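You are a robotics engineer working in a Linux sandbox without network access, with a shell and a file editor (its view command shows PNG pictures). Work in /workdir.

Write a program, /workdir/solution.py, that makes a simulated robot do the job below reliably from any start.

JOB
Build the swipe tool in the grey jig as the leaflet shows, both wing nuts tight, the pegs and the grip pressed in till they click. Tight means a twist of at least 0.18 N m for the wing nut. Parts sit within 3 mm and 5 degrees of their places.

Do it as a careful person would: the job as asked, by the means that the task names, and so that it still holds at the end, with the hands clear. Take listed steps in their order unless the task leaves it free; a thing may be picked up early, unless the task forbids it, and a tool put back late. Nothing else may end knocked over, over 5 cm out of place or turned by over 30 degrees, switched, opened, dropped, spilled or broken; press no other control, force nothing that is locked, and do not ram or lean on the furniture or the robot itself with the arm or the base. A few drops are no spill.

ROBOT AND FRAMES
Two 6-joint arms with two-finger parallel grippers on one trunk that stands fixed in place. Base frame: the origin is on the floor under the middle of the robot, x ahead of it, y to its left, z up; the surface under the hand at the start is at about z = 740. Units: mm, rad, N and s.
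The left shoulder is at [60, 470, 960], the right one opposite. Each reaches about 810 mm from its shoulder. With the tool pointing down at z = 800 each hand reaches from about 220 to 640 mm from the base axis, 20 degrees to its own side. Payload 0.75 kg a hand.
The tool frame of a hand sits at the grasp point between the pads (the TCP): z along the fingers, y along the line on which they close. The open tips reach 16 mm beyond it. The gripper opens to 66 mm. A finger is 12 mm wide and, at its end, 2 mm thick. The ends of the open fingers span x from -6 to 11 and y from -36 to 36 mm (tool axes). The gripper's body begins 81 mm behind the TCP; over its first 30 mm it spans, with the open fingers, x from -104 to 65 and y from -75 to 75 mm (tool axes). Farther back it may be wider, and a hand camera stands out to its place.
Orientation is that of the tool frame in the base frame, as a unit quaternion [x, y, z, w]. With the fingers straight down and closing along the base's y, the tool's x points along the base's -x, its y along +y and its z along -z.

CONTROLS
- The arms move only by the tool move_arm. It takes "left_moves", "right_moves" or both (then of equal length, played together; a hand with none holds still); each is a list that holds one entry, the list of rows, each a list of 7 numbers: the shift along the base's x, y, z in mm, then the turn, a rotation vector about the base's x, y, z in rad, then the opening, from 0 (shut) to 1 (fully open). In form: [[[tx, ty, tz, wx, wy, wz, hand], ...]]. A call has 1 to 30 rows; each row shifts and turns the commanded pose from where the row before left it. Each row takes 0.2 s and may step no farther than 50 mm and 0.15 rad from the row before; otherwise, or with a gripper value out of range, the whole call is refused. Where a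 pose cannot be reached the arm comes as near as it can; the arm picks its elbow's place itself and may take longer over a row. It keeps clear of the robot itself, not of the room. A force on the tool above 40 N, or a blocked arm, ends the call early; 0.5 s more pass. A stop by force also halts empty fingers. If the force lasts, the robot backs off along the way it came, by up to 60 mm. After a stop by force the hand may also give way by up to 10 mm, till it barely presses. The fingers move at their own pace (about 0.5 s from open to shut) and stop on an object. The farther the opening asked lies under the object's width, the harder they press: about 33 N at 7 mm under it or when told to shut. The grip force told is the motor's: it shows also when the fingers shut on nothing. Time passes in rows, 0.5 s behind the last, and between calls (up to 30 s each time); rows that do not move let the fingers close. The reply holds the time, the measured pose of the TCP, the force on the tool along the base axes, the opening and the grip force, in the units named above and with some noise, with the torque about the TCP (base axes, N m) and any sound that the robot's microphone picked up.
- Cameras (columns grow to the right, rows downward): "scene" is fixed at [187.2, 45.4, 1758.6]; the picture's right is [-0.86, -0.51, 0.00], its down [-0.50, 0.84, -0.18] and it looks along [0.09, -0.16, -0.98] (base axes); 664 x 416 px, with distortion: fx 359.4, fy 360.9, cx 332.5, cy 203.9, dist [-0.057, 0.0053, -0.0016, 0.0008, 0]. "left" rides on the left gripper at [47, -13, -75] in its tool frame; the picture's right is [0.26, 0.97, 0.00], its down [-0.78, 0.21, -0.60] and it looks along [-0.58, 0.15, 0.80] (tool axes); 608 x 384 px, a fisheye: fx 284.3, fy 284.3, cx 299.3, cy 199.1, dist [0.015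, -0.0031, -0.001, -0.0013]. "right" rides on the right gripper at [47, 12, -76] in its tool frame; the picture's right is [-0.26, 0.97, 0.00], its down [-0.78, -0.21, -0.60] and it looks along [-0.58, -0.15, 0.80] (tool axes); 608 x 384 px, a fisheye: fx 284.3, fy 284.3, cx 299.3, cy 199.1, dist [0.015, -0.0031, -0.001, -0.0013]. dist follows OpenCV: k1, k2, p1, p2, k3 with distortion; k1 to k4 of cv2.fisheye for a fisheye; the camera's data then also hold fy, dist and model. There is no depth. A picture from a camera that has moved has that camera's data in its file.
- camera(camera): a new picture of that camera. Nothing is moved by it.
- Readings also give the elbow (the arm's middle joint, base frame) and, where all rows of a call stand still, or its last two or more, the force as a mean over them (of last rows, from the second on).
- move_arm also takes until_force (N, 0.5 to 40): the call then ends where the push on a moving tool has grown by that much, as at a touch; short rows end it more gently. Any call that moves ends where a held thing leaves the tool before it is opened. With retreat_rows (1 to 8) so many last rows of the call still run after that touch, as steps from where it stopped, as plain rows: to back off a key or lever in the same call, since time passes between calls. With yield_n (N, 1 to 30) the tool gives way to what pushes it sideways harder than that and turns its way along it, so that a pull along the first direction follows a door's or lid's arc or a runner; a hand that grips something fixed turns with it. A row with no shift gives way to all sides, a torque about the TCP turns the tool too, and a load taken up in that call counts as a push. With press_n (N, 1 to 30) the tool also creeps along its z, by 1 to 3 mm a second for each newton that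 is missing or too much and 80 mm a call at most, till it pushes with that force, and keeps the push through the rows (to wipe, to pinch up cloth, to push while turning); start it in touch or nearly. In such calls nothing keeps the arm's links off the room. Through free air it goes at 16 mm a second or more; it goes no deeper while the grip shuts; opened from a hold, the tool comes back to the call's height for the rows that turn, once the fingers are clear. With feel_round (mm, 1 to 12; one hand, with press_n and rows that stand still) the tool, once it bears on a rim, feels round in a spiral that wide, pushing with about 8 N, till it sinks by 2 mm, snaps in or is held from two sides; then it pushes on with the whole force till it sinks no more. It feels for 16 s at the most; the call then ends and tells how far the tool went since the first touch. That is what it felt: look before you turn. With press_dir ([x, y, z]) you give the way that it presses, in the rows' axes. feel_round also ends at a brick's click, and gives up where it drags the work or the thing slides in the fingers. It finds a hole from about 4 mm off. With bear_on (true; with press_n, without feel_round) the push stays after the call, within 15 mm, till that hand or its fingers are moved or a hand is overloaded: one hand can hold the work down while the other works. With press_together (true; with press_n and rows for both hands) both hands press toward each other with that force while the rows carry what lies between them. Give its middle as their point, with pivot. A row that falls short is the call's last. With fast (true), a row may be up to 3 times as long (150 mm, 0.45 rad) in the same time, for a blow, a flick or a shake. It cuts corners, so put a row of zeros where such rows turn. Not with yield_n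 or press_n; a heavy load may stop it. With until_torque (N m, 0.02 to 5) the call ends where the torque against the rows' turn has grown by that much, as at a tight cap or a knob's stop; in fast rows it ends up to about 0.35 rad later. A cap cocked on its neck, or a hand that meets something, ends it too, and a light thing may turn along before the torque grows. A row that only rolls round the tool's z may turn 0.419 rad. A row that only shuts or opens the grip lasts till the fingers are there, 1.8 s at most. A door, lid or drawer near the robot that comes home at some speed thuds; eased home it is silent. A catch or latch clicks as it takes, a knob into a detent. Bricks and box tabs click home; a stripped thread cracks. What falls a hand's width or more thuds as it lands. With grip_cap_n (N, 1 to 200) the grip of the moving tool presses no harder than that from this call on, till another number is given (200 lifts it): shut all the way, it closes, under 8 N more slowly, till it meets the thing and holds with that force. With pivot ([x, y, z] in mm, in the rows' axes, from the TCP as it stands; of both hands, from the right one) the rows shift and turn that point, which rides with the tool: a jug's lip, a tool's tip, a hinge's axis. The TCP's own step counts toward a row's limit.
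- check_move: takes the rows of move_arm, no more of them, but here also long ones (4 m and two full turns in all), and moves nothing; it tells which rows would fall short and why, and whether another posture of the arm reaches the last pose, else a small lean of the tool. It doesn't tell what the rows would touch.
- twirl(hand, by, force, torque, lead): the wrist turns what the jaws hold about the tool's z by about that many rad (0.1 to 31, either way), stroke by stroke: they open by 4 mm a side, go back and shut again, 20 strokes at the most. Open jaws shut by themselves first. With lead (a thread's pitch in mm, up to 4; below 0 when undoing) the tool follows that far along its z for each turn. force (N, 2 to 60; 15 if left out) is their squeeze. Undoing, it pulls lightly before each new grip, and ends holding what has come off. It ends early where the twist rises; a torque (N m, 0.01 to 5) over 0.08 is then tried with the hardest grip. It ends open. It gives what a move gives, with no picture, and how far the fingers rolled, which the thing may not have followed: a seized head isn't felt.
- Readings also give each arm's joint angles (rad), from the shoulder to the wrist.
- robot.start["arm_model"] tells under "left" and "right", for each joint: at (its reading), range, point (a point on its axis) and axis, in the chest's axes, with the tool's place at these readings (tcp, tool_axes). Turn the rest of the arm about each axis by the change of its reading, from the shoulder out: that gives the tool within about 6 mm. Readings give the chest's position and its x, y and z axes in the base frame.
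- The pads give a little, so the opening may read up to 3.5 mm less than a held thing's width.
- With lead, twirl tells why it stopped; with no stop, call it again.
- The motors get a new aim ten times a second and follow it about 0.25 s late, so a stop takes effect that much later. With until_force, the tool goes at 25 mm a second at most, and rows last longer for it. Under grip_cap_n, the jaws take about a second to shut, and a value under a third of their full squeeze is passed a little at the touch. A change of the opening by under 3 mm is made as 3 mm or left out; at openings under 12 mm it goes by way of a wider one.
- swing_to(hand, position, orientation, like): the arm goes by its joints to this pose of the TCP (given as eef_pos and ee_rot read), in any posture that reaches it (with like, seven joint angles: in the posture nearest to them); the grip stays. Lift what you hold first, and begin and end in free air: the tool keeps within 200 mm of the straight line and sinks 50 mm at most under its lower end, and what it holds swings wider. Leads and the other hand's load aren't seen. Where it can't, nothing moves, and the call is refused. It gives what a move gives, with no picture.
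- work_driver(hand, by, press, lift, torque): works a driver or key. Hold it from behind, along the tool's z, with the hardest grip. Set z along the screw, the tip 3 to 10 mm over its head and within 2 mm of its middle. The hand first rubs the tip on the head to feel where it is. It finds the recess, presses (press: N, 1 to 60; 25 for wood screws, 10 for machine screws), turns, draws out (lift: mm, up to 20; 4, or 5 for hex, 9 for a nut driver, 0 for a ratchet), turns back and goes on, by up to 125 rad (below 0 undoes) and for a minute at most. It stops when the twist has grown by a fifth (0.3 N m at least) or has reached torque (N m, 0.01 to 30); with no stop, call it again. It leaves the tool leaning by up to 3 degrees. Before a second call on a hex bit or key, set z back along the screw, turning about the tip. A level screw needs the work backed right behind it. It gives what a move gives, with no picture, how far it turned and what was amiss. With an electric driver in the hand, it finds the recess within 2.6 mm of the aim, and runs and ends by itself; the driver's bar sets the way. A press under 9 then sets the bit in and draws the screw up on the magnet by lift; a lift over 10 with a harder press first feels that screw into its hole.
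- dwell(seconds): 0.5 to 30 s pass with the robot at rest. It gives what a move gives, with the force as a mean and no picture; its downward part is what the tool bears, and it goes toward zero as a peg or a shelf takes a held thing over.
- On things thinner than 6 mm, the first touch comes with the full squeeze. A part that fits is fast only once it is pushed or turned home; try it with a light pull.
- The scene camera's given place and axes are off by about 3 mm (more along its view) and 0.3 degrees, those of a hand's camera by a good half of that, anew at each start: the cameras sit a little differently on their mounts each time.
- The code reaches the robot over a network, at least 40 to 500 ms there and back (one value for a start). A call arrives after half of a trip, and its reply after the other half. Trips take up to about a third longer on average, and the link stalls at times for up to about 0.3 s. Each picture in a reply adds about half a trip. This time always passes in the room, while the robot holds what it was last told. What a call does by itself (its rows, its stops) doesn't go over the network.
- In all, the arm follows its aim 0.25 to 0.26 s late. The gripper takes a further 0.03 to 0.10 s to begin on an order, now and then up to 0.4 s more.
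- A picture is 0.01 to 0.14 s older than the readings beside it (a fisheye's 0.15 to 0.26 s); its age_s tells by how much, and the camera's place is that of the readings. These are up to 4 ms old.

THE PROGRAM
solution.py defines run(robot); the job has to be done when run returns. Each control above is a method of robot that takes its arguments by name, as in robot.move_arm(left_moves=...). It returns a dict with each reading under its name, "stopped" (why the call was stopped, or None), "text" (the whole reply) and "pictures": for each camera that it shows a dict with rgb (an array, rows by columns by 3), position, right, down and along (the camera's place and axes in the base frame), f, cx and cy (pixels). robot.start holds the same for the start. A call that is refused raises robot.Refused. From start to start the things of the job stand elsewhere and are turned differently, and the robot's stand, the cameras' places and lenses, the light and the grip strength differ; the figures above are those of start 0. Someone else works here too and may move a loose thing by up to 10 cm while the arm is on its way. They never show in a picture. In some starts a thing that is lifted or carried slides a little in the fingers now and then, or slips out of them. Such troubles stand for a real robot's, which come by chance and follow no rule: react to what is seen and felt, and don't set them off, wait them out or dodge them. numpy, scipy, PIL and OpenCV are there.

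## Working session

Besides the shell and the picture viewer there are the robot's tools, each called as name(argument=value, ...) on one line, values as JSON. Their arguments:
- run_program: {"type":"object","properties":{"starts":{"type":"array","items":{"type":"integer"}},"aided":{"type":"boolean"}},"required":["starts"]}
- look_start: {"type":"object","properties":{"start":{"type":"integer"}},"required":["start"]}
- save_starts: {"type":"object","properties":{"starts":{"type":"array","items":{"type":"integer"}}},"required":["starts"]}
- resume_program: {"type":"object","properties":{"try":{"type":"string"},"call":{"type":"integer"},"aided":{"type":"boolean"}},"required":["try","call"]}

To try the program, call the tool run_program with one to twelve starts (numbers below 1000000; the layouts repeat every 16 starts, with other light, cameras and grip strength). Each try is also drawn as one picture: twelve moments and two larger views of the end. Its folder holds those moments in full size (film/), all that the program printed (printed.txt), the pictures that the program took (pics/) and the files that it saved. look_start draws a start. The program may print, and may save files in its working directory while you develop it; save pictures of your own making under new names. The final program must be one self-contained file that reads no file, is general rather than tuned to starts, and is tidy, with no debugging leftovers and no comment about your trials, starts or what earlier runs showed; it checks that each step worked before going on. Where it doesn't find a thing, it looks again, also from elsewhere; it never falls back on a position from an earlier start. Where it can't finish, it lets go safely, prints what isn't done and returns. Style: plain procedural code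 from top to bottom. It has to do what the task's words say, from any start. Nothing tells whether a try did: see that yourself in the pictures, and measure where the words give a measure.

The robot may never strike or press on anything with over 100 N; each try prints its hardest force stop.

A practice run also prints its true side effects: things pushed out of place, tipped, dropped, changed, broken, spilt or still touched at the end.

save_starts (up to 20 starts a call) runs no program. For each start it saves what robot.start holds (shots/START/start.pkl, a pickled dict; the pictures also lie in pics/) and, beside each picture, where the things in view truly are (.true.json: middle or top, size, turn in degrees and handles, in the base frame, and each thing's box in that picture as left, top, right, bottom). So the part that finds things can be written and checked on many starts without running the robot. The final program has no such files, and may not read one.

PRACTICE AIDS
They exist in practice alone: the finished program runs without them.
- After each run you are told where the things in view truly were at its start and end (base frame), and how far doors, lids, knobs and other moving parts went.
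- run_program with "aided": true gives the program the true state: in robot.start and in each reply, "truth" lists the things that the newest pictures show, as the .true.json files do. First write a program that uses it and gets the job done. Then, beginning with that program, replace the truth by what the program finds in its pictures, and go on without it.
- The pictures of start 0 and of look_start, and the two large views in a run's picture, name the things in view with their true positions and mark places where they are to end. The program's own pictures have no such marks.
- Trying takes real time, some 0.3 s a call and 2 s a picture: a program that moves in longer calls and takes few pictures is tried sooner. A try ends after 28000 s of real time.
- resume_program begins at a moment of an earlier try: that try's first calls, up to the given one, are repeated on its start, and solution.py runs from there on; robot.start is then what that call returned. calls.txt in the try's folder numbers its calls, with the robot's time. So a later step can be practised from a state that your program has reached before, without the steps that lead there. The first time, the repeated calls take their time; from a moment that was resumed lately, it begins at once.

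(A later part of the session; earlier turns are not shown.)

```bash
cd /workdir/dev; cat src/35_shapes.py src/36_parts.py src/37_hand.py src/40_calib.py
```

```text
# ---------------------------------------------------------------- shapes

STUD, PEG_HOLE, GRIP_HOLES = 36.0, 82.0, (-58.0, -122.0)
STUD_TOP, PLATE_TOP, JIG_FOOT = 24.5, -9.0, -21.0


def paddle_shape():
    edges = [edge((15, -91, 0), (15, 91, 0), X), edge((-150, -8, 0), (-150, 8, 0), -X)]
    for s in (-1, 1):
        edges += [edge((-15, 16 * s, 0), (-15, 91 * s, 0), -X), edge((-11, 95 * s, 0), (11, 95 * s, 0), s * Y),
                  edge((-143, 14 * s, 0), (-17, 14 * s, 0), s * Y), hole((0, PEG_HOLE * s, -0.85), 3.35)]
    edges += [hole((x, 0, -0.85), 3.35) for x in GRIP_HOLES]
    solids = [box((-15, 15), (-95, 95), (-8, -1)), box((-150, -15), (-14, 14), (-8, -1))]
    edges = np.vstack(edges)
    edges[:, 17] = 1
    return make_shape(solids + [post(0, STUD * s, 3.5, 0, STUD_TOP) for s in (-1, 1)], edges)


def jig_shape():
    solids = [box((-168.25, 33.25), (-110.3, 110.3), (JIG_FOOT, -10.9))]
    edges = hull_edges(solids[0], 5, radius=1.75, key=(-0.4, -0.4, -0.2))
    for s in (-1, 1):
        solids += [box((-27, -15), (60 * s, 90 * s), (-8, 0)), box((-14, 14), (95 * s, 105 * s), (-8, 0)),
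                   box((-145, -125), (14 * s, 24 * s), (-8, 0))]
    return make_shape(solids, edges[edges[:, 2] > -11])


PADDLE, JIG = paddle_shape(), jig_shape()
PLATE = make_shape([box((-170, 35), (-112, 112), (JIG_FOOT, PLATE_TOP))])
def rounded(x, y, z, corner):
    """Points of a slab with rounded upright corners."""
    centres = box((x[0] + corner, x[1] - corner), (y[0] + corner, y[1] - corner), z)
    return np.vstack([circle(centre, corner * 1.01, 16) for centre in centres])


def strip_shape(x, thickness, key, crease=180):
    """Origin: on the underside, midway between the holes; the length runs along y."""
    edges = [hull_edges(rounded(x, (-65, 65), (0, thickness), 3), 2.5, crease, key=key)]
    edges += [hole((0, STUD * s, thickness), 3.45) for s in (-1, 1)]
    return make_shape([box((x[0] + 0.9, x[1] - 0.9), (-64.1, 64.1), (0, thickness))], np.vstack(edges))


def nut_shape():
    """Origin: middle of the underside; the wings stand along y."""
    profile = ((5.5, 1.4), (13.6, 5.5), (16, 12.3), (15.1, 18), (10.1, 18), (5.5, 8.1))
    solids = [np.array([(x, y * s, z) for y, z in profile for x in (-1.4, 1.4)]) for s in (-1, 1)]
    solids.append(post(0, 0, 6.85, 0, 8.1))
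    edges = [hull_edges(points, crease=70) for points in solids]
    edges += [hole((0, 0, 8.1), 3.2, (1, 0, 0)), hole((0, 0, 0), 3.2, (1, 0, 0), -Z)]
    return make_shape(solids, np.vstack(edges))


def peg_shape():
    """Origin: where the pin leaves the body; the pin points down."""
    solids = [np.vstack([post(0, 0, 7, 0, 21.5), circle((0, 0, 23.3), 6.25), circle((0, 0, 24.05), 4.4)]),
              np.vstack([post(0, 0, 2.9, -6.5, 0), circle((0, 0, -7.6), 1.9)])]
    return make_shape(solids, np.vstack([hull_edges(points, crease=70) for points in solids]))


def grip_shape():
    """Origin: middle of the underside; the length runs along x."""
    body = np.vstack([rounded((inset - 48, 48 - inset), (inset - 13, 13 - inset), (z, 14 - z), 4 - inset)
                      for z, inset in ((-0.1, 3), (1.1, 1.1), (3, 0))])
    solids = [body, post(-32, 0, 2.7, -8, 0), post(32, 0, 2.7, -8, 0)]
    return make_shape(solids, np.vstack([hull_edges(points, 2, key=(-1.5, 0.75, 0.75)) for points in solids]))


SHEET = strip_shape((-12, 44), 2, (1, -1.2, 0.2))
RUBBER = strip_shape((-10, 10), 3, (-1, 0, 0))
BAR = strip_shape((-11, 11), 6, (0, 0, 0), 70)
NUT, PEG, GRIP = nut_shape(), peg_shape(), grip_shape()


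def furniture_shape(solids, unseen=()):
    return make_shape([*solids, *unseen], np.vstack([hull_edges(points, 4, 60) for points in solids]))


def leaflet_shape():
    """Origin: middle of the board's foot; the room behind the board counts as filled."""
    edges = [edge((0, -210, 2), (0, 210, 2), -X, (-X, -X), step=4)]
    edges += [edge((0, y, 0), (0, y, 200), np.sign(y) * Y, (-X, -X), step=4) for y in (-210, 210)]
    return make_shape([box((0.5, 400), (-209.5, 209.5), (0, 335))], np.vstack(edges))


LEAFLET = leaflet_shape()
BLOCK = furniture_shape([box((-90, 90), (-62, 62), (0, 14))], [post(*p, 2.5, 14, 21) for p in box((-60, 60), (-33, 33), (0,))[:, :2]])
REST = furniture_shape([box((-60, 60), (-82, 82), (0, 4))] + [box((43 * s, 53 * s), (-82, 82), (4, 20)) for s in (-1, 1)])
FINGER_SECTIONS = np.array([(-58, -28, 30, 6, 29), (-43, -28, 30, 5, 29), (-35, -22, 22, 4.5, 26),
                            (-20, -16, 18, 3.3, 20.5), (0, -7, 13, 1.8, 10), (14.6, -1.5, 8.5, 0.6, 2)])


def finger_section(z, across=2):
    """Points round one finger at the depth z; y counts outwards from the opening."""
    x0, x1, y0, y1 = [np.interp(z, FINGER_SECTIONS[:, 0], column) for column in FINGER_SECTIONS.T[1:]]
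    return box(np.linspace(x0, x1, across), (y0, y1), (z,))


FINGER = make_shape([np.vstack([finger_section(z) for z in depths]) for depths in ((14.6, 0, -20, -35), (-35, -43, -58))])
FINGER_POINTS = np.vstack([finger_section(z, 3) for z in (14.6, 11, 7, 3, -2, -8, -14, -20, -28, -36, -45, -58)])
BODY_POINTS = np.vstack([box((-22, 22), np.linspace(-75, 75, 7), (-75, -110)), box((40, 63), (-26, 0, 26), (-72, -105)),
                         box((-104, -80, -55), (-27, 27), (-100, -140)), circle((0, 0, -150), 45, 8),
                         circle((0, 0, -200), 50, 8), circle((0, 0, -245), 40, 8)])


def finger_poses(T, width):
    return [T @ np.diag([1.0, s, 1, 1]) @ shift(0, width / 2, 0) for s in (1, -1)]


def finger_covers(view):
    return [(FINGER, T, 1.2) for T in finger_poses(view.tool, view.width)]


def covers(view):
    """Everything known that can hide something in a view."""
    things = [(thing.shape, where(thing), 1) for thing in world.parts + world.furniture if thing.shape is not BACKDROP]
    return finger_covers(view) + [(PADDLE, paddle_pose(), 1), (JIG, jig_pose(), 0)] + things
# ---------------------------------------------------------------- calibration on the jig

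LOCAL_RANGE = 1.0
LOCAL_SPREAD = np.array([0.3, 0.4, 0.5, 0.8, 0.8, 0.8]) * 1e-3
JIG_STATES, PADDLE_STATES = np.arange(48, 52), np.arange(52, 55)


def start_calibration():
    """State: per arm joint offsets, camera mount, local offsets and footing; the jig; the paddle."""
    arm = np.r_[0.03, 0.03, 0.04, 0.06, 0.06, 0.06, [1.5] * 3, [0.004] * 3, LOCAL_SPREAD, 4, 4, 3,
                0.007, 0.007, 0.001]
    world.state = np.zeros(55)
    world.covariance = np.diag(np.r_[arm, arm, 100, 100, 0.1, 1.0, 0.3, 0.3, 0.003] ** 2)


def jig_pose():
    x, y, z, yaw = world.state[JIG_STATES]
    return pose(rot(yaw * Z), (x, y, z))


def paddle_pose():
    x, y, yaw = world.state[PADDLE_STATES]
    return jig_pose() @ pose(rot(yaw * Z), (x, y, 0))


def lens_in_hand(arm):
    return arm.mount @ small(world.state[arm.states[6:12]])


def aim_view(view):
    """Sets the view's true pose from the calibration; returns its twist per state."""
    arm = view.arm
    nominal, twists = chain(arm, view.reading + offsets(arm, view.reading))
    view.tool, twists = footing(arm) @ nominal, adjoint(footing(arm)) @ twists
    view.pose = view.tool @ lens_in_hand(arm)
    view.covers = covers(view)
    derivative = np.zeros((6, 55))
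    derivative[:, arm.states] = np.c_[twists, adjoint(view.pose), twists, adjoint(shift(*arm.shoulder))]
    return derivative


def sighting(view, shape):
    """Expected pose of the jig or paddle, and its own-frame twist per state as the camera sees it."""
    derivative = -aim_view(view)
    T = jig_pose() if shape is JIG else paddle_pose()
    derivative[:, JIG_STATES] = adjoint(pose(position=jig_pose()[:3, 3]))[:, [0, 1, 2, 5]]
    if shape is PADDLE:
        derivative[:, PADDLE_STATES] = adjoint(T)[:, [0, 1, 5]]
    return T, adjoint(inv(T)) @ derivative


def absorb(view, shape, found):
    """Iterated Kalman update from a fit of the jig or paddle; far-off fits are dropped."""
    seen, before, P = inv(view.pose) @ found.pose, world.state.copy(), world.covariance
    noise = np.linalg.inv(found.information + 1e-6 * np.eye(6)) + np.diag([0.1] * 3 + [5e-4] * 3) ** 2
    for _ in range(3):
        T, H = sighting(view, shape)
        miss = gap(inv(T) @ view.pose @ seen, np.eye(4)) + H @ (world.state - before)
        surprise = np.linalg.inv(H @ P @ H.T + noise)
        world.state = before + P @ H.T @ surprise @ miss
    accepted = miss @ surprise @ miss < 40
    view.log.append((int(found.count), round(float(found.share), 2), round(float(miss @ surprise @ miss), 1)))  # DBG
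    if accepted:
        P = P - P @ H.T @ surprise @ H @ P
        world.covariance = (P + P.T) / 2
    else:
        world.state = before
    aim_view(view)
    return accepted


def calibrate(view):
    """Lets the paddle and jig in a view refine the calibration; tells whether they were seen."""
    arm, P = view.arm, world.covariance
    local = arm.states[12:18]
    fade = np.exp(-(np.linalg.norm(view.reading - arm.last_look) + 0.01) / LOCAL_RANGE)
    world.state[local] *= fade
    P[local] *= fade
    P[:, local] *= fade
    P[local, local] += (1 - fade ** 2) * LOCAL_SPREAD ** 2
    P[PADDLE_STATES, PADDLE_STATES] += np.array([0.03, 0.03, 3e-4]) ** 2
    arm.last_look, used = view.reading, False
    for shape in (PADDLE, JIG):
        T, H = sighting(view, shape)
        found = fit([view], shape, T, H @ world.covariance @ H.T + np.diag([0.5] * 3 + [0.003] * 3) ** 2, 20)
        if found.count > 25 and found.share > 0.5:
            used |= absorb(view, shape, found)
    return used


def make_view(arm, picture):
    lens = np.r_[picture["f"], picture["fy"], picture["cx"], picture["cy"], picture["dist"]].tolist()
    view = Record(arm=arm, rgb=picture["rgb"], lens=lens, width=arm.width, reading=arm.reading)
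    view.log = []  # DBG
    aim_view(view)
    return view


def look(arm):
    view = make_view(arm, world.robot.camera(camera=arm.name)["pictures"][arm.name])
    view.calibrated = arm.oriented and calibrate(view)
    keep(view)  # DBG
    return view


def unsettle_paddle():
    """Work on the paddle may have moved it in the jig."""
    world.covariance[PADDLE_STATES, PADDLE_STATES] += np.array([0.8, 0.2, 0.002]) ** 2


def pin_jig():
    """From here on the jig's place is taken as exact, and the arms are judged against it."""
    P = world.covariance
    world.covariance = P - P[:, JIG_STATES] @ np.linalg.solve(P[np.ix_(JIG_STATES, JIG_STATES)], P[JIG_STATES])
```

```bash
cd /workdir/dev; cat src/42_search.py src/45_find.py src/50_move.py
```

```text
# ---------------------------------------------------------------- searching for a shape's pose

def blur(image, sigma):
    return cv2.GaussianBlur(image, (0, 0), sigma)


def brightness(colours):
    return cv2.transform(colours, np.full((1, 3), 1 / 3))


def edge_field(colours, valid, floor=1e-6):
    """Directions of a picture's edges as vectors of twice their angle, alike for faint and strong edges."""
    colours = blur(colours, 0.7)
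    level = blur(brightness(colours), 3)[..., None] + 30
    gx, gy = [cv2.Sobel(colours, -1, *way) / level for way in ((1, 0), (0, 1))]
    xx, yy, xy = [cv2.transform(product, np.ones((1, 3))) for product in (gx * gx, gy * gy, gx * gy)]
    power = xx + yy + 0.7 * blur(xx + yy, 2.5) + max(4 * np.median((xx + yy)[valid][::7]), floor)
    return np.dstack([valid * (xx - yy) / power, valid * 2 * xy / power])


def ridges(field, sigma):
    return blur(field, sigma) - blur(field, 2 * sigma + 2)


@lru_cache(24)
def view_ridges(view, sigma):
    return ridges(edge_field(np.float32(view.rgb), free_pixels(view)), sigma) * free_pixels(view)[..., None]


def agreement(view, sigma, points, tangents):
    """How well edge samples (x, y, z first, in the camera's frame) agree with the edges in the view."""
    column, row = fisheye(view, *points)
    u, v = np.subtract(fisheye(view, *(points + 0.2 * tangents)), (column, row))
    a, b = np.moveaxis(cv2.remap(view_ridges(view, sigma), column, row, cv2.INTER_NEAREST), -1, 0)
    return (a * (v * v - u * u) - 2 * b * u * v) / (u * u + v * v + 1e-9)


def rough_merits(views, shape, broods, sigma, samples=40):
    """Agreement of the shape's outline at broods of like poses, heedless of what hides it."""
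    total, counts = 0, 1
    for view in views:
        T = np.float32(inv(view.pose)[:3] @ broods)
        shown = outlining(shape.edges, -(T[:, 0, None, :, 3] @ T[:, 0, :, :3])[:, 0])
        count = shown.sum(1, keepdims=True)
        picks = count.cumsum()[:, None] - count * (np.arange(samples) + 0.5) / samples
        E = np.float32(shape.edges[shown.nonzero()[1][picks.astype(int)], :6]).swapaxes(1, 2)
        T = np.moveaxis(T, 2, 0)
        points, tangents = T[..., :3] @ E[:, :3] + T[..., 3:], T[..., :3] @ E[:, 3:]
        values = agreement(view, sigma, points.reshape(3, -1, samples), tangents.reshape(3, -1, samples))
        total, counts = total + count * values.mean(1).reshape(broods.shape[:2]), counts + count
    return total / np.sqrt(counts)


def judge(views, shape, found):
    """Adds to a fit how well its visible edges agree with the views: their mean, and a merit."""
    values = [np.zeros(1)]
    for view in views:
        E, T = visible_edges(view, shape, found.pose), inv(view.pose) @ found.pose
        if len(E):
            points, tangents = np.float32([apply(T, E[:, :3]).T, T[:3, :3] @ E[:, 3:6].T])[..., None]
            values.append(agreement(view, 0.6, points, tangents).ravel())
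    values = np.concatenate(values)
    found.match, found.merit = values.mean(), values.sum() / np.sqrt(len(values))
    return found


def search(views, shape, guesses, spread, count=12000):
    """Scatters poses round the guesses by the spread (columns of own-frame twists), breeds the best, and fits the winners."""
    def breed(poses, copies, scale):
        twists = world.dice.normal(size=(len(poses), copies, 6)) @ spread.T * scale
        return poses[:, None] @ small(twists * (np.arange(copies) > 0)[:, None])

    broods = breed(guesses, count // len(guesses), 1)
    poses, merits = broods.reshape(-1, 4, 4), rough_merits(views, shape, broods, 1.5).ravel()
    for kept, scale, sigma in ((100, 0.35, 1.5), (60, 0.3, 1.5), (40, 0.25, 1.5), (25, 0.2, 1), (18, 0.15, 1), (12, 0.1, 0.6)):
        broods = breed(poses[merits.argsort()[-kept:]], 30, scale)
        merits = rough_merits(views, shape, broods, sigma)
        poses, merits = broods[np.arange(kept), merits.argmax(1)], merits.max(1)
    fits = [judge(views, shape, fit(views, shape, T, 0.04 * spread @ spread.T, 6)) for T in poses[merits.argsort()[-8:]]]
    return max(fits, key=lambda found: found.merit)
# ---------------------------------------------------------------- finding the jig

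def grid(low, high, height, scale):
    x, y = np.meshgrid(np.arange(low[0], high[0], scale), np.arange(low[1], high[1], scale))
    return np.stack([x, y, 0 * x + height], -1)


def plan_view(view, points):
    """The view's colours at a grid of points, and where they are valid."""
    uv = np.float32(pixels(view, points))
    return sample(view.rgb, uv), cv2.remap(np.uint8(free_pixels(view)), uv, None, cv2.INTER_NEAREST) > 0


@lru_cache(64)
def free_pixels(view):
    """Mask of the pixels that the hand's own fingers leave free."""
    mask = np.uint8(in_frame(view, np.dstack(np.indices(view.rgb.shape[:2])[::-1]), 0))
    for shape, T, _ in finger_covers(view):
        for solid in shape.solids:
            dense = np.vstack([solid + (np.roll(solid, k, 0) - solid) * s
                               for k in range(1, len(solid)) for s in (0, 0.25, 0.5)])
            cv2.fillConvexPoly(mask, cv2.convexHull(pixels(view, apply(T, dense)).round().astype(np.int32)), 0)
    return cv2.erode(mask, np.ones((7, 7), np.uint8)) > 0


def balanced(colours, valid):
    """Colours relative to the white of the table top."""
    some = colours[valid][::5]
    return colours / np.median(some[some.sum(1) >= np.percentile(some.sum(1), 70)], 0)


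def stencil(solids, yaw, half, scale):
    image = np.zeros((2 * half + 1,) * 2, np.float32)
    for solid in solids:
        corners = (solid @ turn(Z, yaw).T)[:, :2] / scale + half
        cv2.fillConvexPoly(image, cv2.convexHull(corners.round().astype(np.int32)), 1)
    return image


def spot_jig(view):
    """Looks for the wooden T on its grey plate anywhere in a view, and calibrates on it."""
    low, scale = np.array([150, -500]), 4
    colours, valid = plan_view(view, grid(low, (850, 500), TABLE + 18, scale))
    if valid.sum() < 500:
        return False
    r, g, b = np.moveaxis(balanced(colours, valid), -1, 0)
    warmth = (r - b) / (r + b + 0.05)
    wood = np.clip((warmth - 0.1) / 0.1, 0, 1) * valid
    grey = np.clip((0.8 - g) / 0.1, 0, 1) * np.clip((g - 0.2) / 0.1, 0, 1) * (valid - wood)
    guesses = []
    for yaw in range(0, 360, 6):
        paddle, plate = stencil(PADDLE.solids[:2], yaw, 52, scale), stencil(JIG.solids[:1], yaw, 52, scale)
        plate = (plate - paddle).clip(0)
        merit = cv2.filter2D((wood - grey).astype(np.float32), -1, paddle / paddle.sum() - plate / plate.sum(),
                             borderType=cv2.BORDER_CONSTANT)
        guesses.append((merit.max(), yaw, *(low + scale * np.array(cv2.minMaxLoc(merit)[3]))))
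    view.covers = finger_covers(view)
    fits = [fit([view], PADDLE, pose(turn(Z, yaw), (x, y, TABLE - JIG_FOOT)), np.diag([12] * 3 + [0.08] * 3) ** 2, 20)
            for _, yaw, x, y in sorted(guesses)[-3:]]
    fits = [fit([view], PADDLE, found.pose, np.diag([2] * 3 + [0.02] * 3) ** 2, 20) for found in fits]
    found = max(fits, key=lambda found: found.count * found.share)
    view.log.append((sorted(guesses)[-1], found.count, found.share))  # DBG
    if found.count < 90 or found.share < 0.75:
        return False
    if not world.jig_found:
        world.state[JIG_STATES] = *found.pose[:2, 3], TABLE - JIG_FOOT, np.radians(bearing(found.pose[:, 0]))
    used = absorb(view, PADDLE, found)
    world.jig_found |= used
    return used
# ---------------------------------------------------------------- getting about without collisions

TABLE_TOP = make_shape([box((-2000, 2000), (-2000, 2000), (TABLE - 500, TABLE))])
ROBOT_STAND = make_shape([box((-2000, 170), (-2000, 2000), (0, 870))])


def where(part):
    return tool(part.holder) @ part.in_hand if part.holder else part.pose


def middle(part):
    return apply(where(part), part.kind.middle)


def fixtures():
    jig = [(JIG, jig_pose()), (PLATE, jig_pose()), (PADDLE, paddle_pose())] if world.jig_found else []
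    return jig + [(thing.shape, thing.pose) for thing in world.furniture]


def obstacles(but=None):
    parts = [(part.shape, part.pose) for part in world.parts if not part.holder and part is not but]
    return [(TABLE_TOP, np.eye(4)), (ROBOT_STAND, np.eye(4))] + fixtures() + parts


def distance(points, things):
    """Distance of each point from the nearest box of the things, up to 40 mm."""
    flat = np.ascontiguousarray(points.reshape(-1, 3).T, np.float32)
    result = np.full(flat.shape[1], 40.0)
    for shape, T in things:
        local = np.float32(T[:3, :3].T) @ (flat - np.float32(T[:3, 3:]))
        for centre, half in np.float32(shape.boxes)[..., None]:
            beyond = abs(local - centre) - half
            near = np.flatnonzero(beyond.max(0) < 40)
            beyond = beyond[:, near]
            result[near] = np.minimum(result[near], np.linalg.norm(beyond.clip(0), axis=0) + beyond.max(0).clip(None, 0))
    return result.reshape(points.shape[:-1])


def clearance(tools, opening, things, load=np.zeros((0, 3))):
    """Room to spare round the hand, and the points of its load, at each of the tool poses."""
    points = np.vstack([FINGER_POINTS, FINGER_POINTS * (1, -1, 1), BODY_POINTS, load])
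    side = np.r_[np.repeat([0.5, -0.5], len(FINGER_POINTS)), np.zeros(len(BODY_POINTS) + len(load))]
    need = 0.05 * (FINGERTIP[2] - points[:, 2]) * (np.arange(len(points)) < len(points) - len(load))
    points = points + (np.reshape(opening, (-1, 1)) * side)[..., None] * Y
    return (distance(points @ tools[:, :3, :3].swapaxes(1, 2) + tools[:, None, :3, 3], things) - need).min(1)


def ease(arm, tools, opening, things):
    """How comfortably the arm takes each tool pose, and gets there from above; below zero it cannot."""
    result = 40 * np.minimum(reach(arm, tools), reach(arm, raised(tools, 30)) + 0.05)
    result[(result < 0) | (tools[:, 2, 2] > -0.48)] = -np.inf
    reached, opening = result > 0, np.broadcast_to(opening, result.shape)
    for chunk in np.array_split(np.flatnonzero(reached), 1 + reached.sum() // 1000) if reached.any() else ():
        result[chunk] = np.minimum(result[chunk], 2 * clearance(tools[chunk], opening[chunk], things))
    return result


def load_points(arm):
    return apply(arm.held.in_hand, arm.held.shape.edges[::4, :3]) if arm.held else np.zeros((0, 3))


def find_way(arm, T):
    """Joint angles that swing the arm to the tool pose T, raised and drawn in as far as is needed."""
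    start, goal, things, best = true_angles(arm), angles_for(arm, T), obstacles(), (-10, None)
    for lift, pull in ((0, 0), (0.06, 0), (0.14, 0), (0.14, 0.3), (0.28, 0), (0.28, 0.4), (0.4, 0.8), (0.1, 0.8)):
        detour = np.array([0, -lift - 0.6 * pull, pull, 0, 0, 0])
        stops = [start, start + detour, goal + detour, goal] if lift else [start, goal]
        path = np.vstack([sweep(a, b) for a, b in zip(stops, stops[1:])])
        room = clearance(np.array([tool_at(arm, a) for a in [start, *path]]), arm.width, things, load_points(arm))
        spare = room.min() - min(14, room[0] - 0.5, room[-1] - 0.5)
        if len(room) > 8:
            spare = min(spare, room[3:-3].min() - 14)
        if spare > best[0]:
            best = spare, path
        if spare >= 0:
            break
    return best[1]


def travel(arm, T, aside=False):
    """Brings the tool to T, with the other arm out of the way."""
    for other in world.arms:
        if other is not arm and not other.parked and not aside:
            park(other)
    path = find_way(arm, T)
    if path is None:
        raise Failed(f"the {arm.name} arm finds no free way")
    arm.bias, arm.landings, arm.parked = np.zeros(6), 0, aside
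    drive(arm, path)


def gaze(arm, point, R, distance):
    """Tool pose of orientation R whose camera has the point in the free part of its picture."""
    lens = lens_in_hand(arm)
    return pose(R, point - R @ apply(lens, distance * unit(np.array([0, -0.3, 1]))))


def park(arm):
    travel(arm, pose(facing(0), (330, arm.side * 450, 980)), aside=True)


def outward(arm, point):
    return bearing(point - arm.shoulder)
```

```bash
cd /workdir/dev; cat src/55_survey.py src/60_grasp.py src/61_seats.py src/62_stock.py src/64_locate.py
```

```text
# ---------------------------------------------------------------- looking round

CALIBRATION_VIEWS = ((-40, 25, 0, 200), (-90, 10, 20, 180), (-150, -30, 0, 180), (150, -25, -10, 170),
                     (80, 10, -25, 170), (10, 45, 0, 160), (0, 0, 0, 150), (-20, 25, 25, 150))
BACKDROP = make_shape([box((0, 400), (-700, 700), (0, 330))])


def nearest_arm(point):
    return min(world.arms, key=lambda arm: np.linalg.norm(point[:3] - arm.shoulder))


def look_from(arm, tools):
    """Takes a picture from the first of the tool poses that is comfortable; None if there is none."""
    set_fingers(arm, FULL_OPEN)
    fine = ease(arm, np.array(tools), arm.width, obstacles() + [(TABLE_TOP, shift(0, 0, 28))]) > 2
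    for T in np.array(tools)[fine][:2]:
        if find_way(arm, T) is not None:
            travel(arm, T)
            return look(arm)
    return None


def find_jig(arm):
    """Brings the jig into two pictures, without trusting the arm's readings yet."""
    places = [(430, 0), (430, 150 * arm.side), (560, 0), (430, -150 * arm.side), (330, 0), (560, 200 * arm.side)]
    sightings = 0
    for k, place in enumerate(places):
        point = apply(jig_pose(), (-45, 0, 0)) if world.jig_found else np.r_[place, TABLE]
        view = look_from(arm, [gaze(arm, point, facing(outward(arm, point) + 25 * (k % 2), lean), 290 - 50 * sightings)
                               for lean in (15, 25, 35)])
        if view and spot_jig(view):
            sightings += 1
            world.furniture = [Record(shape=BACKDROP, pose=jig_pose() @ shift(60, 0, JIG_FOOT) @ spin(Y, 36))]
        if sightings == 2:
            arm.oriented = True
            return
    raise Failed(f"the {arm.name} camera does not find the jig with the paddle in it")


def calibrate_arm(arm):
    """Pictures of the jig from all sides show how the arm's readings are off."""
    find_jig(arm)
    for yaw, lean, roll, distance in CALIBRATION_VIEWS:
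        point = apply(jig_pose(), (-45, 0, 0))
        T = gaze(arm, point, facing(outward(arm, point) + yaw, lean, roll), distance)
        inward = unit((arm.shoulder - point) * (1, 1, 0))
        world.views += filter(None, [look_from(arm, [shift(*inward * back) @ T for back in range(0, 130, 10)])])


def survey(centre, spacing, columns):
    """Pictures from above of a grid of points on the table, three deep and so many to each side."""
    world.layers = {}
    for arm in world.arms[::-1]:
        for column in range(-columns, columns + 1):
            for row in (-1, 0, 1)[::1 if column % 2 else -1]:
                point = np.array([centre[0] + spacing * row, centre[1] + spacing * column * arm.side, TABLE])
                if nearest_arm(point) is arm and abs(point[1]) < 600:
                    tools = [gaze(arm, point, facing(outward(arm, point), lean), 140 + 0.65 * spacing)
                             for lean in range(-15, 40, 10)]
                    world.views += filter(None, [look_from(arm, tools)])


def close_ups(arm, point, distance=115, yaws=(0, -65, 65)):
    """Pictures of a point from several sides."""
    views = [look_from(arm, [gaze(arm, point, facing(outward(arm, point) + yaw * share, lean), distance + more)
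                             for more in (0, 14, 35, 70) for share in (1, 0.6, 0.3) for lean in (10, 20, 0, 30, 40, -10)])
             for yaw in yaws]
    return [view for view in views if view]
# ---------------------------------------------------------------- ways to hold each kind of part

def grasp_at(point, heading, lean, depth=3.0):
    """Tool pose, in a part's frame, that has the point between the pads, so deep behind their tips."""
    R = facing(heading, lean)
    return pose(R, point - R @ (FINGERTIP - depth * Z))


def reaching(point, heading, lean, below):
    """Such a grasp whose lowest corner reaches so far below the point."""
    return grasp_at(point, heading, lean, (below - 5 * abs(np.sin(np.radians(lean)))) / np.cos(np.radians(lean)))


def make_grasps(rows):
    """Rows of tool pose, width between the pads, and cost."""
    poses, widths, costs = map(np.array, zip(*rows))
    return Record(poses=poses, widths=widths, costs=costs)


def strip_grasps(shape, heft):
    """By the long edges; off the middle the weight twists the grip, and on a flat top little edge is left."""
    (x, _, z), (half, _, _) = shape.boxes[0]
    return make_grasps((reaching((x, y, z), heading, lean, z + under), 2 * half + 1.8,
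                        heft * abs(y) + (under < 0) * 8 / z + abs(lean) / 100)
                       for y in (0, -12, 12, -26, 26, -38, 38) for heading in (90, -90) for lean in range(-45, 56, 5)
                       for under in (4.5, -0.4))


def all_round(point, width):
    """Grasps that close along one line, from every side round it."""
    return [(grasp_at(point, heading, lean), width, 0) for heading in (0, 180) for lean in range(-180, 180, 5)]


def make_kind(name, shape, stands_out, levels, rests, lies=(), twins=(np.eye(4),), grasps=None, force=200, tips=(0,)):
    """Stands_out: a measure that is high on it in pictures. Levels: heights at which its outline is sought.
    Rests: how it lies on a flat top, the handiest way first; tips: slants from which it falls back to that.
    Lies: how else it may be found. Twins: turns that leave it looking the same."""
    points = np.vstack(shape.solids)
    seen = shape.edges[:, :3]
    middle = (seen.min(0) + seen.max(0)) / 2
    levers = np.sqrt((np.cross((seen - middle)[:, None], np.eye(3)) ** 2).sum(2).mean(0))
    return Record(name=name, shape=shape, stands_out=stands_out, levels=levels, grasps=grasps, force=force, points=points,
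                  middle=middle, levers=levers, long=np.ptp(seen, axis=0).max() > 60, along=np.eye(3)[levers.argmin()],
                  rests=rests, tips=tips,
                  lies=np.array([*rests, *lies]) @ shift(*-middle),
                  twins=shift(*middle) @ np.array(twins) @ shift(*-middle))


def plain(kind, T):
    """The twin of a pose that is most like the kind's resting poses."""
    twins = T @ kind.twins
    return twins[np.argmax(2 * twins[:, 2, 2] - twins[:, 2, 0])]


def spins(step, axis=Z):
    return np.array([spin(axis, degrees) for degrees in range(0, 360, step)])


def tinted(hue, tolerance, reach, darkest=0.2, brightest=3):
    """A measure of how much of a colour lies round each point of a picture."""
    def measure(colours):
        level = colours.mean(-1)
        off = np.linalg.norm(colours / (3 * level[..., None] + 1e-6) - np.divide(hue, sum(hue)), axis=-1)
        return blur(np.float32(np.exp(-0.5 * (off / tolerance) ** 2) * (level > darkest) * (level < brightest)), reach)
    return measure


def relief(colours):
    """Brightness of small uncoloured spots against their surroundings."""
    light = (100 * np.log(colours.mean(-1).clip(0.08, 2)) + 180).clip(0, 255).astype(np.uint8)
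    return (np.float32(light) - cv2.medianBlur(light, 25)).clip(-25, 25) * tinted((1, 1, 1), 0.06, 0.3)(colours)


def glinting(colours):
    return blur(abs(relief(colours)), 4.5)


def light_in_shade(colours):
    return blur(relief(colours).clip(0), 3) * blur(-relief(colours).clip(None, 0), 6)


UPRIGHT, LYING = np.eye(4), spin(Y, 90)
LEAFLET_KIND = make_kind("leaflet", LEAFLET, tinted((1, 1, 1), 0.05, 10), [7], [spin(Y, 36)])
LEAFLET_KIND.lies = np.array([shift(0, 0, -7) @ spin(Y, 36)])
BLOCK_KIND = make_kind("parts block", BLOCK, tinted((1, 0.8, 0.55), 0.05, 25), [14], [UPRIGHT])
SHEET_KIND = make_kind("sheet", SHEET, tinted((1, 0.33, 0.6), 0.1, 8), [7, 21], [UPRIGHT], [], spins(180, X),
                       strip_grasps(SHEET, 0.08), 10)
RUBBER_KIND = make_kind("rubber strip", RUBBER, tinted((1, 1, 1), 0.06, 4, 0, 0.36), [7, 21], [UPRIGHT], [], spins(180, X),
                        strip_grasps(RUBBER, 0.05), 15)
BAR_KIND = make_kind("clamp bar", BAR, tinted((1, 1, 1), 0.07, 4, 0.36), [7, 28], [UPRIGHT], [], spins(180, X),
                     strip_grasps(BAR, 0.25))
NUT_KIND = make_kind("wing nut", NUT, glinting, [7, 14, 21, 28], [UPRIGHT, LYING], [spin(Y, 65), spin(Y, 115)], spins(180),
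                     make_grasps(all_round((0, 0, 13), 32)), 20, (0, -20, 20, -34, 34))
PEG_KIND = make_kind("peg", PEG, light_in_shade, [7, 14, 21, 28], [LYING], [spin(Y, 70), spin(Y, 110), spin(Y, 180)], spins(2),
                     make_grasps(all_round((0, 0, 14), 14)))
GRIP_KIND = make_kind("grip", GRIP, tinted((0.33, 1, 1), 0.09, 6, 0.15), [14, 28], [UPRIGHT],
                      [spin(X, tip) for tip in (-35, 35, -90, 90, 180)], spins(180), make_grasps(
    (reaching((x, 0, 7), heading, lean, below), 26, abs(x) / 10 + abs(lean) / 50 + (5 - below) / 3)
    for x in (0, -20, 20, -34, 34) for heading in (0, 180) for lean in range(-40, 51, 10) for below in (4, 1.5)))
# ---------------------------------------------------------------- the leaflet's steps

def make_seat(name, kind, place, entry, release, turns, joints=((0, 0, 0),), snaps=False):
    """Place: in the paddle's frame. Entry, release: heights at which the part first touches, and is let go.
    Turns: ways round that it may go in. Joints: points of the part that have to match the paddle."""
    return Record(name=name, kind=kind, place=shift(*place), entry=entry, release=release, joints=joints, snaps=snaps,
                  goals=shift(*place[:2], release) @ turns)


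HOLES = ((0, -STUD, 0), (0, STUD, 0))
SEATS = [make_seat("sheet", SHEET_KIND, (0, 0, 0), STUD_TOP, 8, np.array([spin(Y, -tip) for tip in (0, 3, 6)]), (*HOLES, (30, 0, 0))),
         make_seat("rubber strip", RUBBER_KIND, (0, 0, 2), STUD_TOP, 10, spins(180), HOLES),
         make_seat("clamp bar", BAR_KIND, (0, 0, 5), STUD_TOP, 13, spins(180), HOLES),
         make_seat("first wing nut", NUT_KIND, (0, -STUD, 11), STUD_TOP, 18, spins(10)),
         make_seat("second wing nut", NUT_KIND, (0, STUD, 11), STUD_TOP, 18, spins(10)),
         make_seat("first peg", PEG_KIND, (0, -PEG_HOLE, 0), 7.6, 2, spins(10), snaps=True),
         make_seat("second peg", PEG_KIND, (0, PEG_HOLE, 0), 7.6, 2, spins(10), snaps=True),
         make_seat("grip", GRIP_KIND, (np.mean(GRIP_HOLES), 0, 0), 8, 2, spins(180), ((-32, 0, 0), (32, 0, 0)), True)]


def joints(part, seat):
    return apply(inv(paddle_pose()) @ where(part), seat.joints)


def height(part, seat):
    return joints(part, seat)[:, 2].max()


def engaged(part, seat):
    """Whether the part is on its studs or in its holes, if not yet home."""
    off = np.linalg.norm((joints(part, seat)[:, None] - apply(seat.place, seat.joints))[..., :2], axis=-1)
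    return off.min(1).max() < 3 and height(part, seat) < seat.release + 3.5 and where(part)[2, 2] > 0.9
# ---------------------------------------------------------------- finding the things on the table

GROUND, SCALE = np.array([(-260, -520), (330, 520)]), 1.25


def overhead(level):
    """The survey's views merged as seen from above, so high over the table: edge field and colours."""
    if level in world.layers:
        return world.layers[level]
    points = grid(*(jig_pose()[:2, 3] + GROUND), TABLE + level, SCALE)
    total, weights = np.zeros(points.shape[:2] + (5,), np.float32), np.full(points.shape[:2] + (1,), 1e-4, np.float32)
    for view in world.views:
        eye = view.pose[:3, 3]
        near = np.ix_(abs(points[:, 0, 1] - eye[1]) < 260, abs(points[0, :, 0] - eye[0]) < 260)
        colours, valid = plan_view(view, points[near])
        for thing in world.furniture:
            if thing.shape is LEAFLET:
                valid[valid] = ~hidden(points[near][valid], eye, LEAFLET, thing.pose, 0)
        if valid.sum() > 500:
            weight = np.float32(valid * unit(eye - points[near])[..., 2] ** 6)[..., None]
            total[near] += weight * np.dstack([edge_field(colours, valid, 0.01), balanced(colours, valid)])
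            weights[near] += weight
    world.layers[level] = Record(points=points, field=total[..., :2] / (weights + 0.02), colours=total[..., 2:] / weights)
    return world.layers[level]


def outline_stencil(kind, T):
    """Edge field of the kind as seen from above, for correlating."""
    E = kind.shape.edges[outlining(kind.shape.edges, apply(inv(T), 1e4 * Z))]
    cells, (u, v, _) = apply(T, E[:, :3])[:, :2] / SCALE, (E[:, 3:6] @ T[:3, :3].T).T
    half = int(abs(cells).max()) + 1
    stencil = np.zeros((2 * half + 1, 2 * half + 1, 2), np.float32)
    np.add.at(stencil, tuple((cells[:, ::-1].round().astype(int) + half).T), np.c_[v * v - u * u, -2 * u * v])
    return stencil / len(E)


def likely_places(kind, count):
    """Where the merged views look most like the kind: poses of its middle, and their scores."""
    step = np.degrees((4 if kind.long else 2) / kind.levers.max())
    headings = np.arange(-25, 25, step) if kind is LEAFLET_KIND else np.arange(0, 180 if kind.long else 360, step)
    best, merit = np.zeros(overhead(7).field.shape), 0
    for level in kind.levels:
        layer = overhead(level)
        weight = np.float32(kind.stands_out(layer.colours) * allowed(kind, layer.points))
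        field = cv2.split(ridges(layer.field, 1.5 if kind.long else 0.7))
        for T in kind.lies[:len(kind.rests)]:
            for heading in headings:
                stencil = cv2.split(outline_stencil(kind, spin(Z, heading) @ T))
                score = weight * sum(cv2.filter2D(a, -1, b) for a, b in zip(field, stencil))
                best[score > merit], merit = (level, heading), np.maximum(merit, score)
    if not kind.long:
        merit -= np.maximum(*[cv2.morphologyEx(merit, cv2.MORPH_OPEN, np.ones(size)) for size in ((1, 45), (45, 1))])
    places = []
    for _ in range(count):
        cell = np.unravel_index(merit.argmax(), merit.shape)
        places.append((shift(*layer.points[cell][:2], TABLE + best[cell][0]) @ spin(Z, best[cell][1]), merit[cell]))
        merit[np.linalg.norm(layer.points - layer.points[cell], axis=-1) < 16] = -1
    return places


def allowed(kind, points):
    """Where the middle of such a thing can be: the leaflet behind the jig, the block beside it, a part on something."""
    if kind is LEAFLET_KIND:
        return apply(inv(jig_pose()), points)[..., 0] > 40
    if kind.grasps is None:
        return distance(points * (1, 1, 0) + TABLE * Z, fixtures()) > 30
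    room = distance(points, obstacles())
    return room > -3 if kind.long else (room > 2) & (room < 12)


def best_views(point, count):
    """The survey's nearest and steepest views of a point."""
    def shows(view):
        uv = pixels(view, point)
        return in_frame(view, uv, 25) and free_pixels(view)[int(uv[1]), int(uv[0])]

    views = sorted(world.views, key=lambda view: np.linalg.norm((view.pose[:3, 3] - point) * (1, 1, 0.6)))
    views = list(filter(shows, views))[:count]
    for view in views:
        view.covers = covers(view)
    return views


def spread_of(kind, reach, turning):
    return np.diag(np.r_[reach, reach, reach, np.minimum(turning, reach / kind.levers)])


def seek(kind, place, views, count=12000):
    """Best fit of the kind, however it lies, with its middle near the place."""
    turns, spread = spins(15), spread_of(kind, 3.5, 0.17)
    if kind is LEAFLET_KIND:
        turns, spread = np.array([shift(0, y, 0) for y in range(-200, 201, 10)]), spread * (1, 2, 1, 0.3, 0.3, 1)
    elif kind.long:
        slides = range(-21, 22, 7) if kind.grasps else [0]
        turns = np.vstack([spins(180) @ shift(*kind.along * slide) for slide in slides])
    return search(views, kind.shape, (place @ turns[:, None] @ kind.lies).reshape(-1, 4, 4), spread, count)


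def find(kind):
    """What may be things of the kind in the survey's views, the likeliest first."""
    leads = []
    for place, score in likely_places(kind, 4 if kind.long else 14):
        views = best_views(place[:3, 3], 8 if kind.long else 4)
        if views:
            found = seek(kind, place, views, 6000)
            leads.append(Record(kind=kind, shape=kind.shape, pose=plain(kind, found.pose), merit=found.merit,
                                rank=found.merit * max(score, 0) ** 0.4, holder=None, seat=None, fast=False))
    return sorted(leads, key=lambda lead: -(lead.merit if kind.long else lead.rank))
def locate(part, arm=None):
    """Takes close-ups of where the part is thought to be; tells whether it is there."""
    kind, part.seen_by = part.kind, arm or nearest_arm(middle(part))
    views = close_ups(part.seen_by, middle(part), 150 if kind.long else 115)
    if not views:
        return False
    best = search(views, part.shape, part.pose[None], spread_of(kind, 1.5, 0.1), 2000)
    for _ in range(2):
        place = shift(*apply(best.pose, kind.middle)) @ spin(Z, bearing(best.pose[:, 0]))
        best = max(best, seek(kind, place, views), key=lambda found: found.merit)
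    report_locate(part, best, views)  # DBG
    if best.match > 0.115:
        part.pose = plain(kind, best.pose)
    return best.match > 0.115


def gather(kind):
    """Adds what is missing of a kind to the stock, where the survey shows it and close-ups bear it out."""
    def is_new(lead):
        return all(np.linalg.norm(middle(lead) - middle(part)) > 12 for part in world.parts)

    missing, found = sum(seat.kind is kind for seat in SEATS) - sum(part.kind is kind for part in world.parts), []
    for lead in find(kind)[:2 + 2 * missing]:
        if len(found) < missing and is_new(lead) and locate(lead) and is_new(lead):
            found.append(lead)
            world.parts.append(lead)
    return found


def take_stock():
    """Surveys the table and finds the leaflet, the block, the parts, and the rest that the strips lie on."""
    survey(apply(jig_pose(), (-30, 0, 0)), 140, 3)
    world.furniture = [lead for lead in find(LEAFLET_KIND)[:1] if lead.merit > 3.5] or world.furniture
    world.layers = {}
    world.furniture += [lead for lead in find(BLOCK_KIND)[:1] if lead.merit > 6.5]
    strips = [part for kind in (SHEET_KIND, RUBBER_KIND, BAR_KIND) for part in gather(kind) if part.pose[2, 3] > TABLE + 15]
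    if strips:
        centre = np.mean([middle(part) for part in strips], 0)
        T = shift(*centre[:2], TABLE) @ spin(Z, bearing(strips[0].pose[:, 1]))
        found = fit(best_views(centre, 8), REST, T, doubt(T, 5, 0.3, 0.2, 1))
        world.furniture.append(Record(shape=REST, pose=found.pose, holder=None))
    for kind in (GRIP_KIND, NUT_KIND, PEG_KIND):
        gather(kind)


def hunt(kind, last_seen=None):
    """Looks for a missing part with new pictures: round where it was last seen, then all over the table."""
    everywhere = apply(jig_pose(), (-30, 0, 0)) + world.dice.uniform(-40, 40, 3)
    for area in [(last_seen, 85, 1), (everywhere, 120, 4)][last_seen is None:]:
        world.views = []
        survey(*area)
        for part in gather(kind):
            return part
    raise Failed(f"a {kind.name} is nowhere to be seen")


def confirm(part):
    """The part, located anew wherever it has got to."""
    if locate(part):
        return part
    world.parts.remove(part)
    return hunt(part.kind, middle(part))
```

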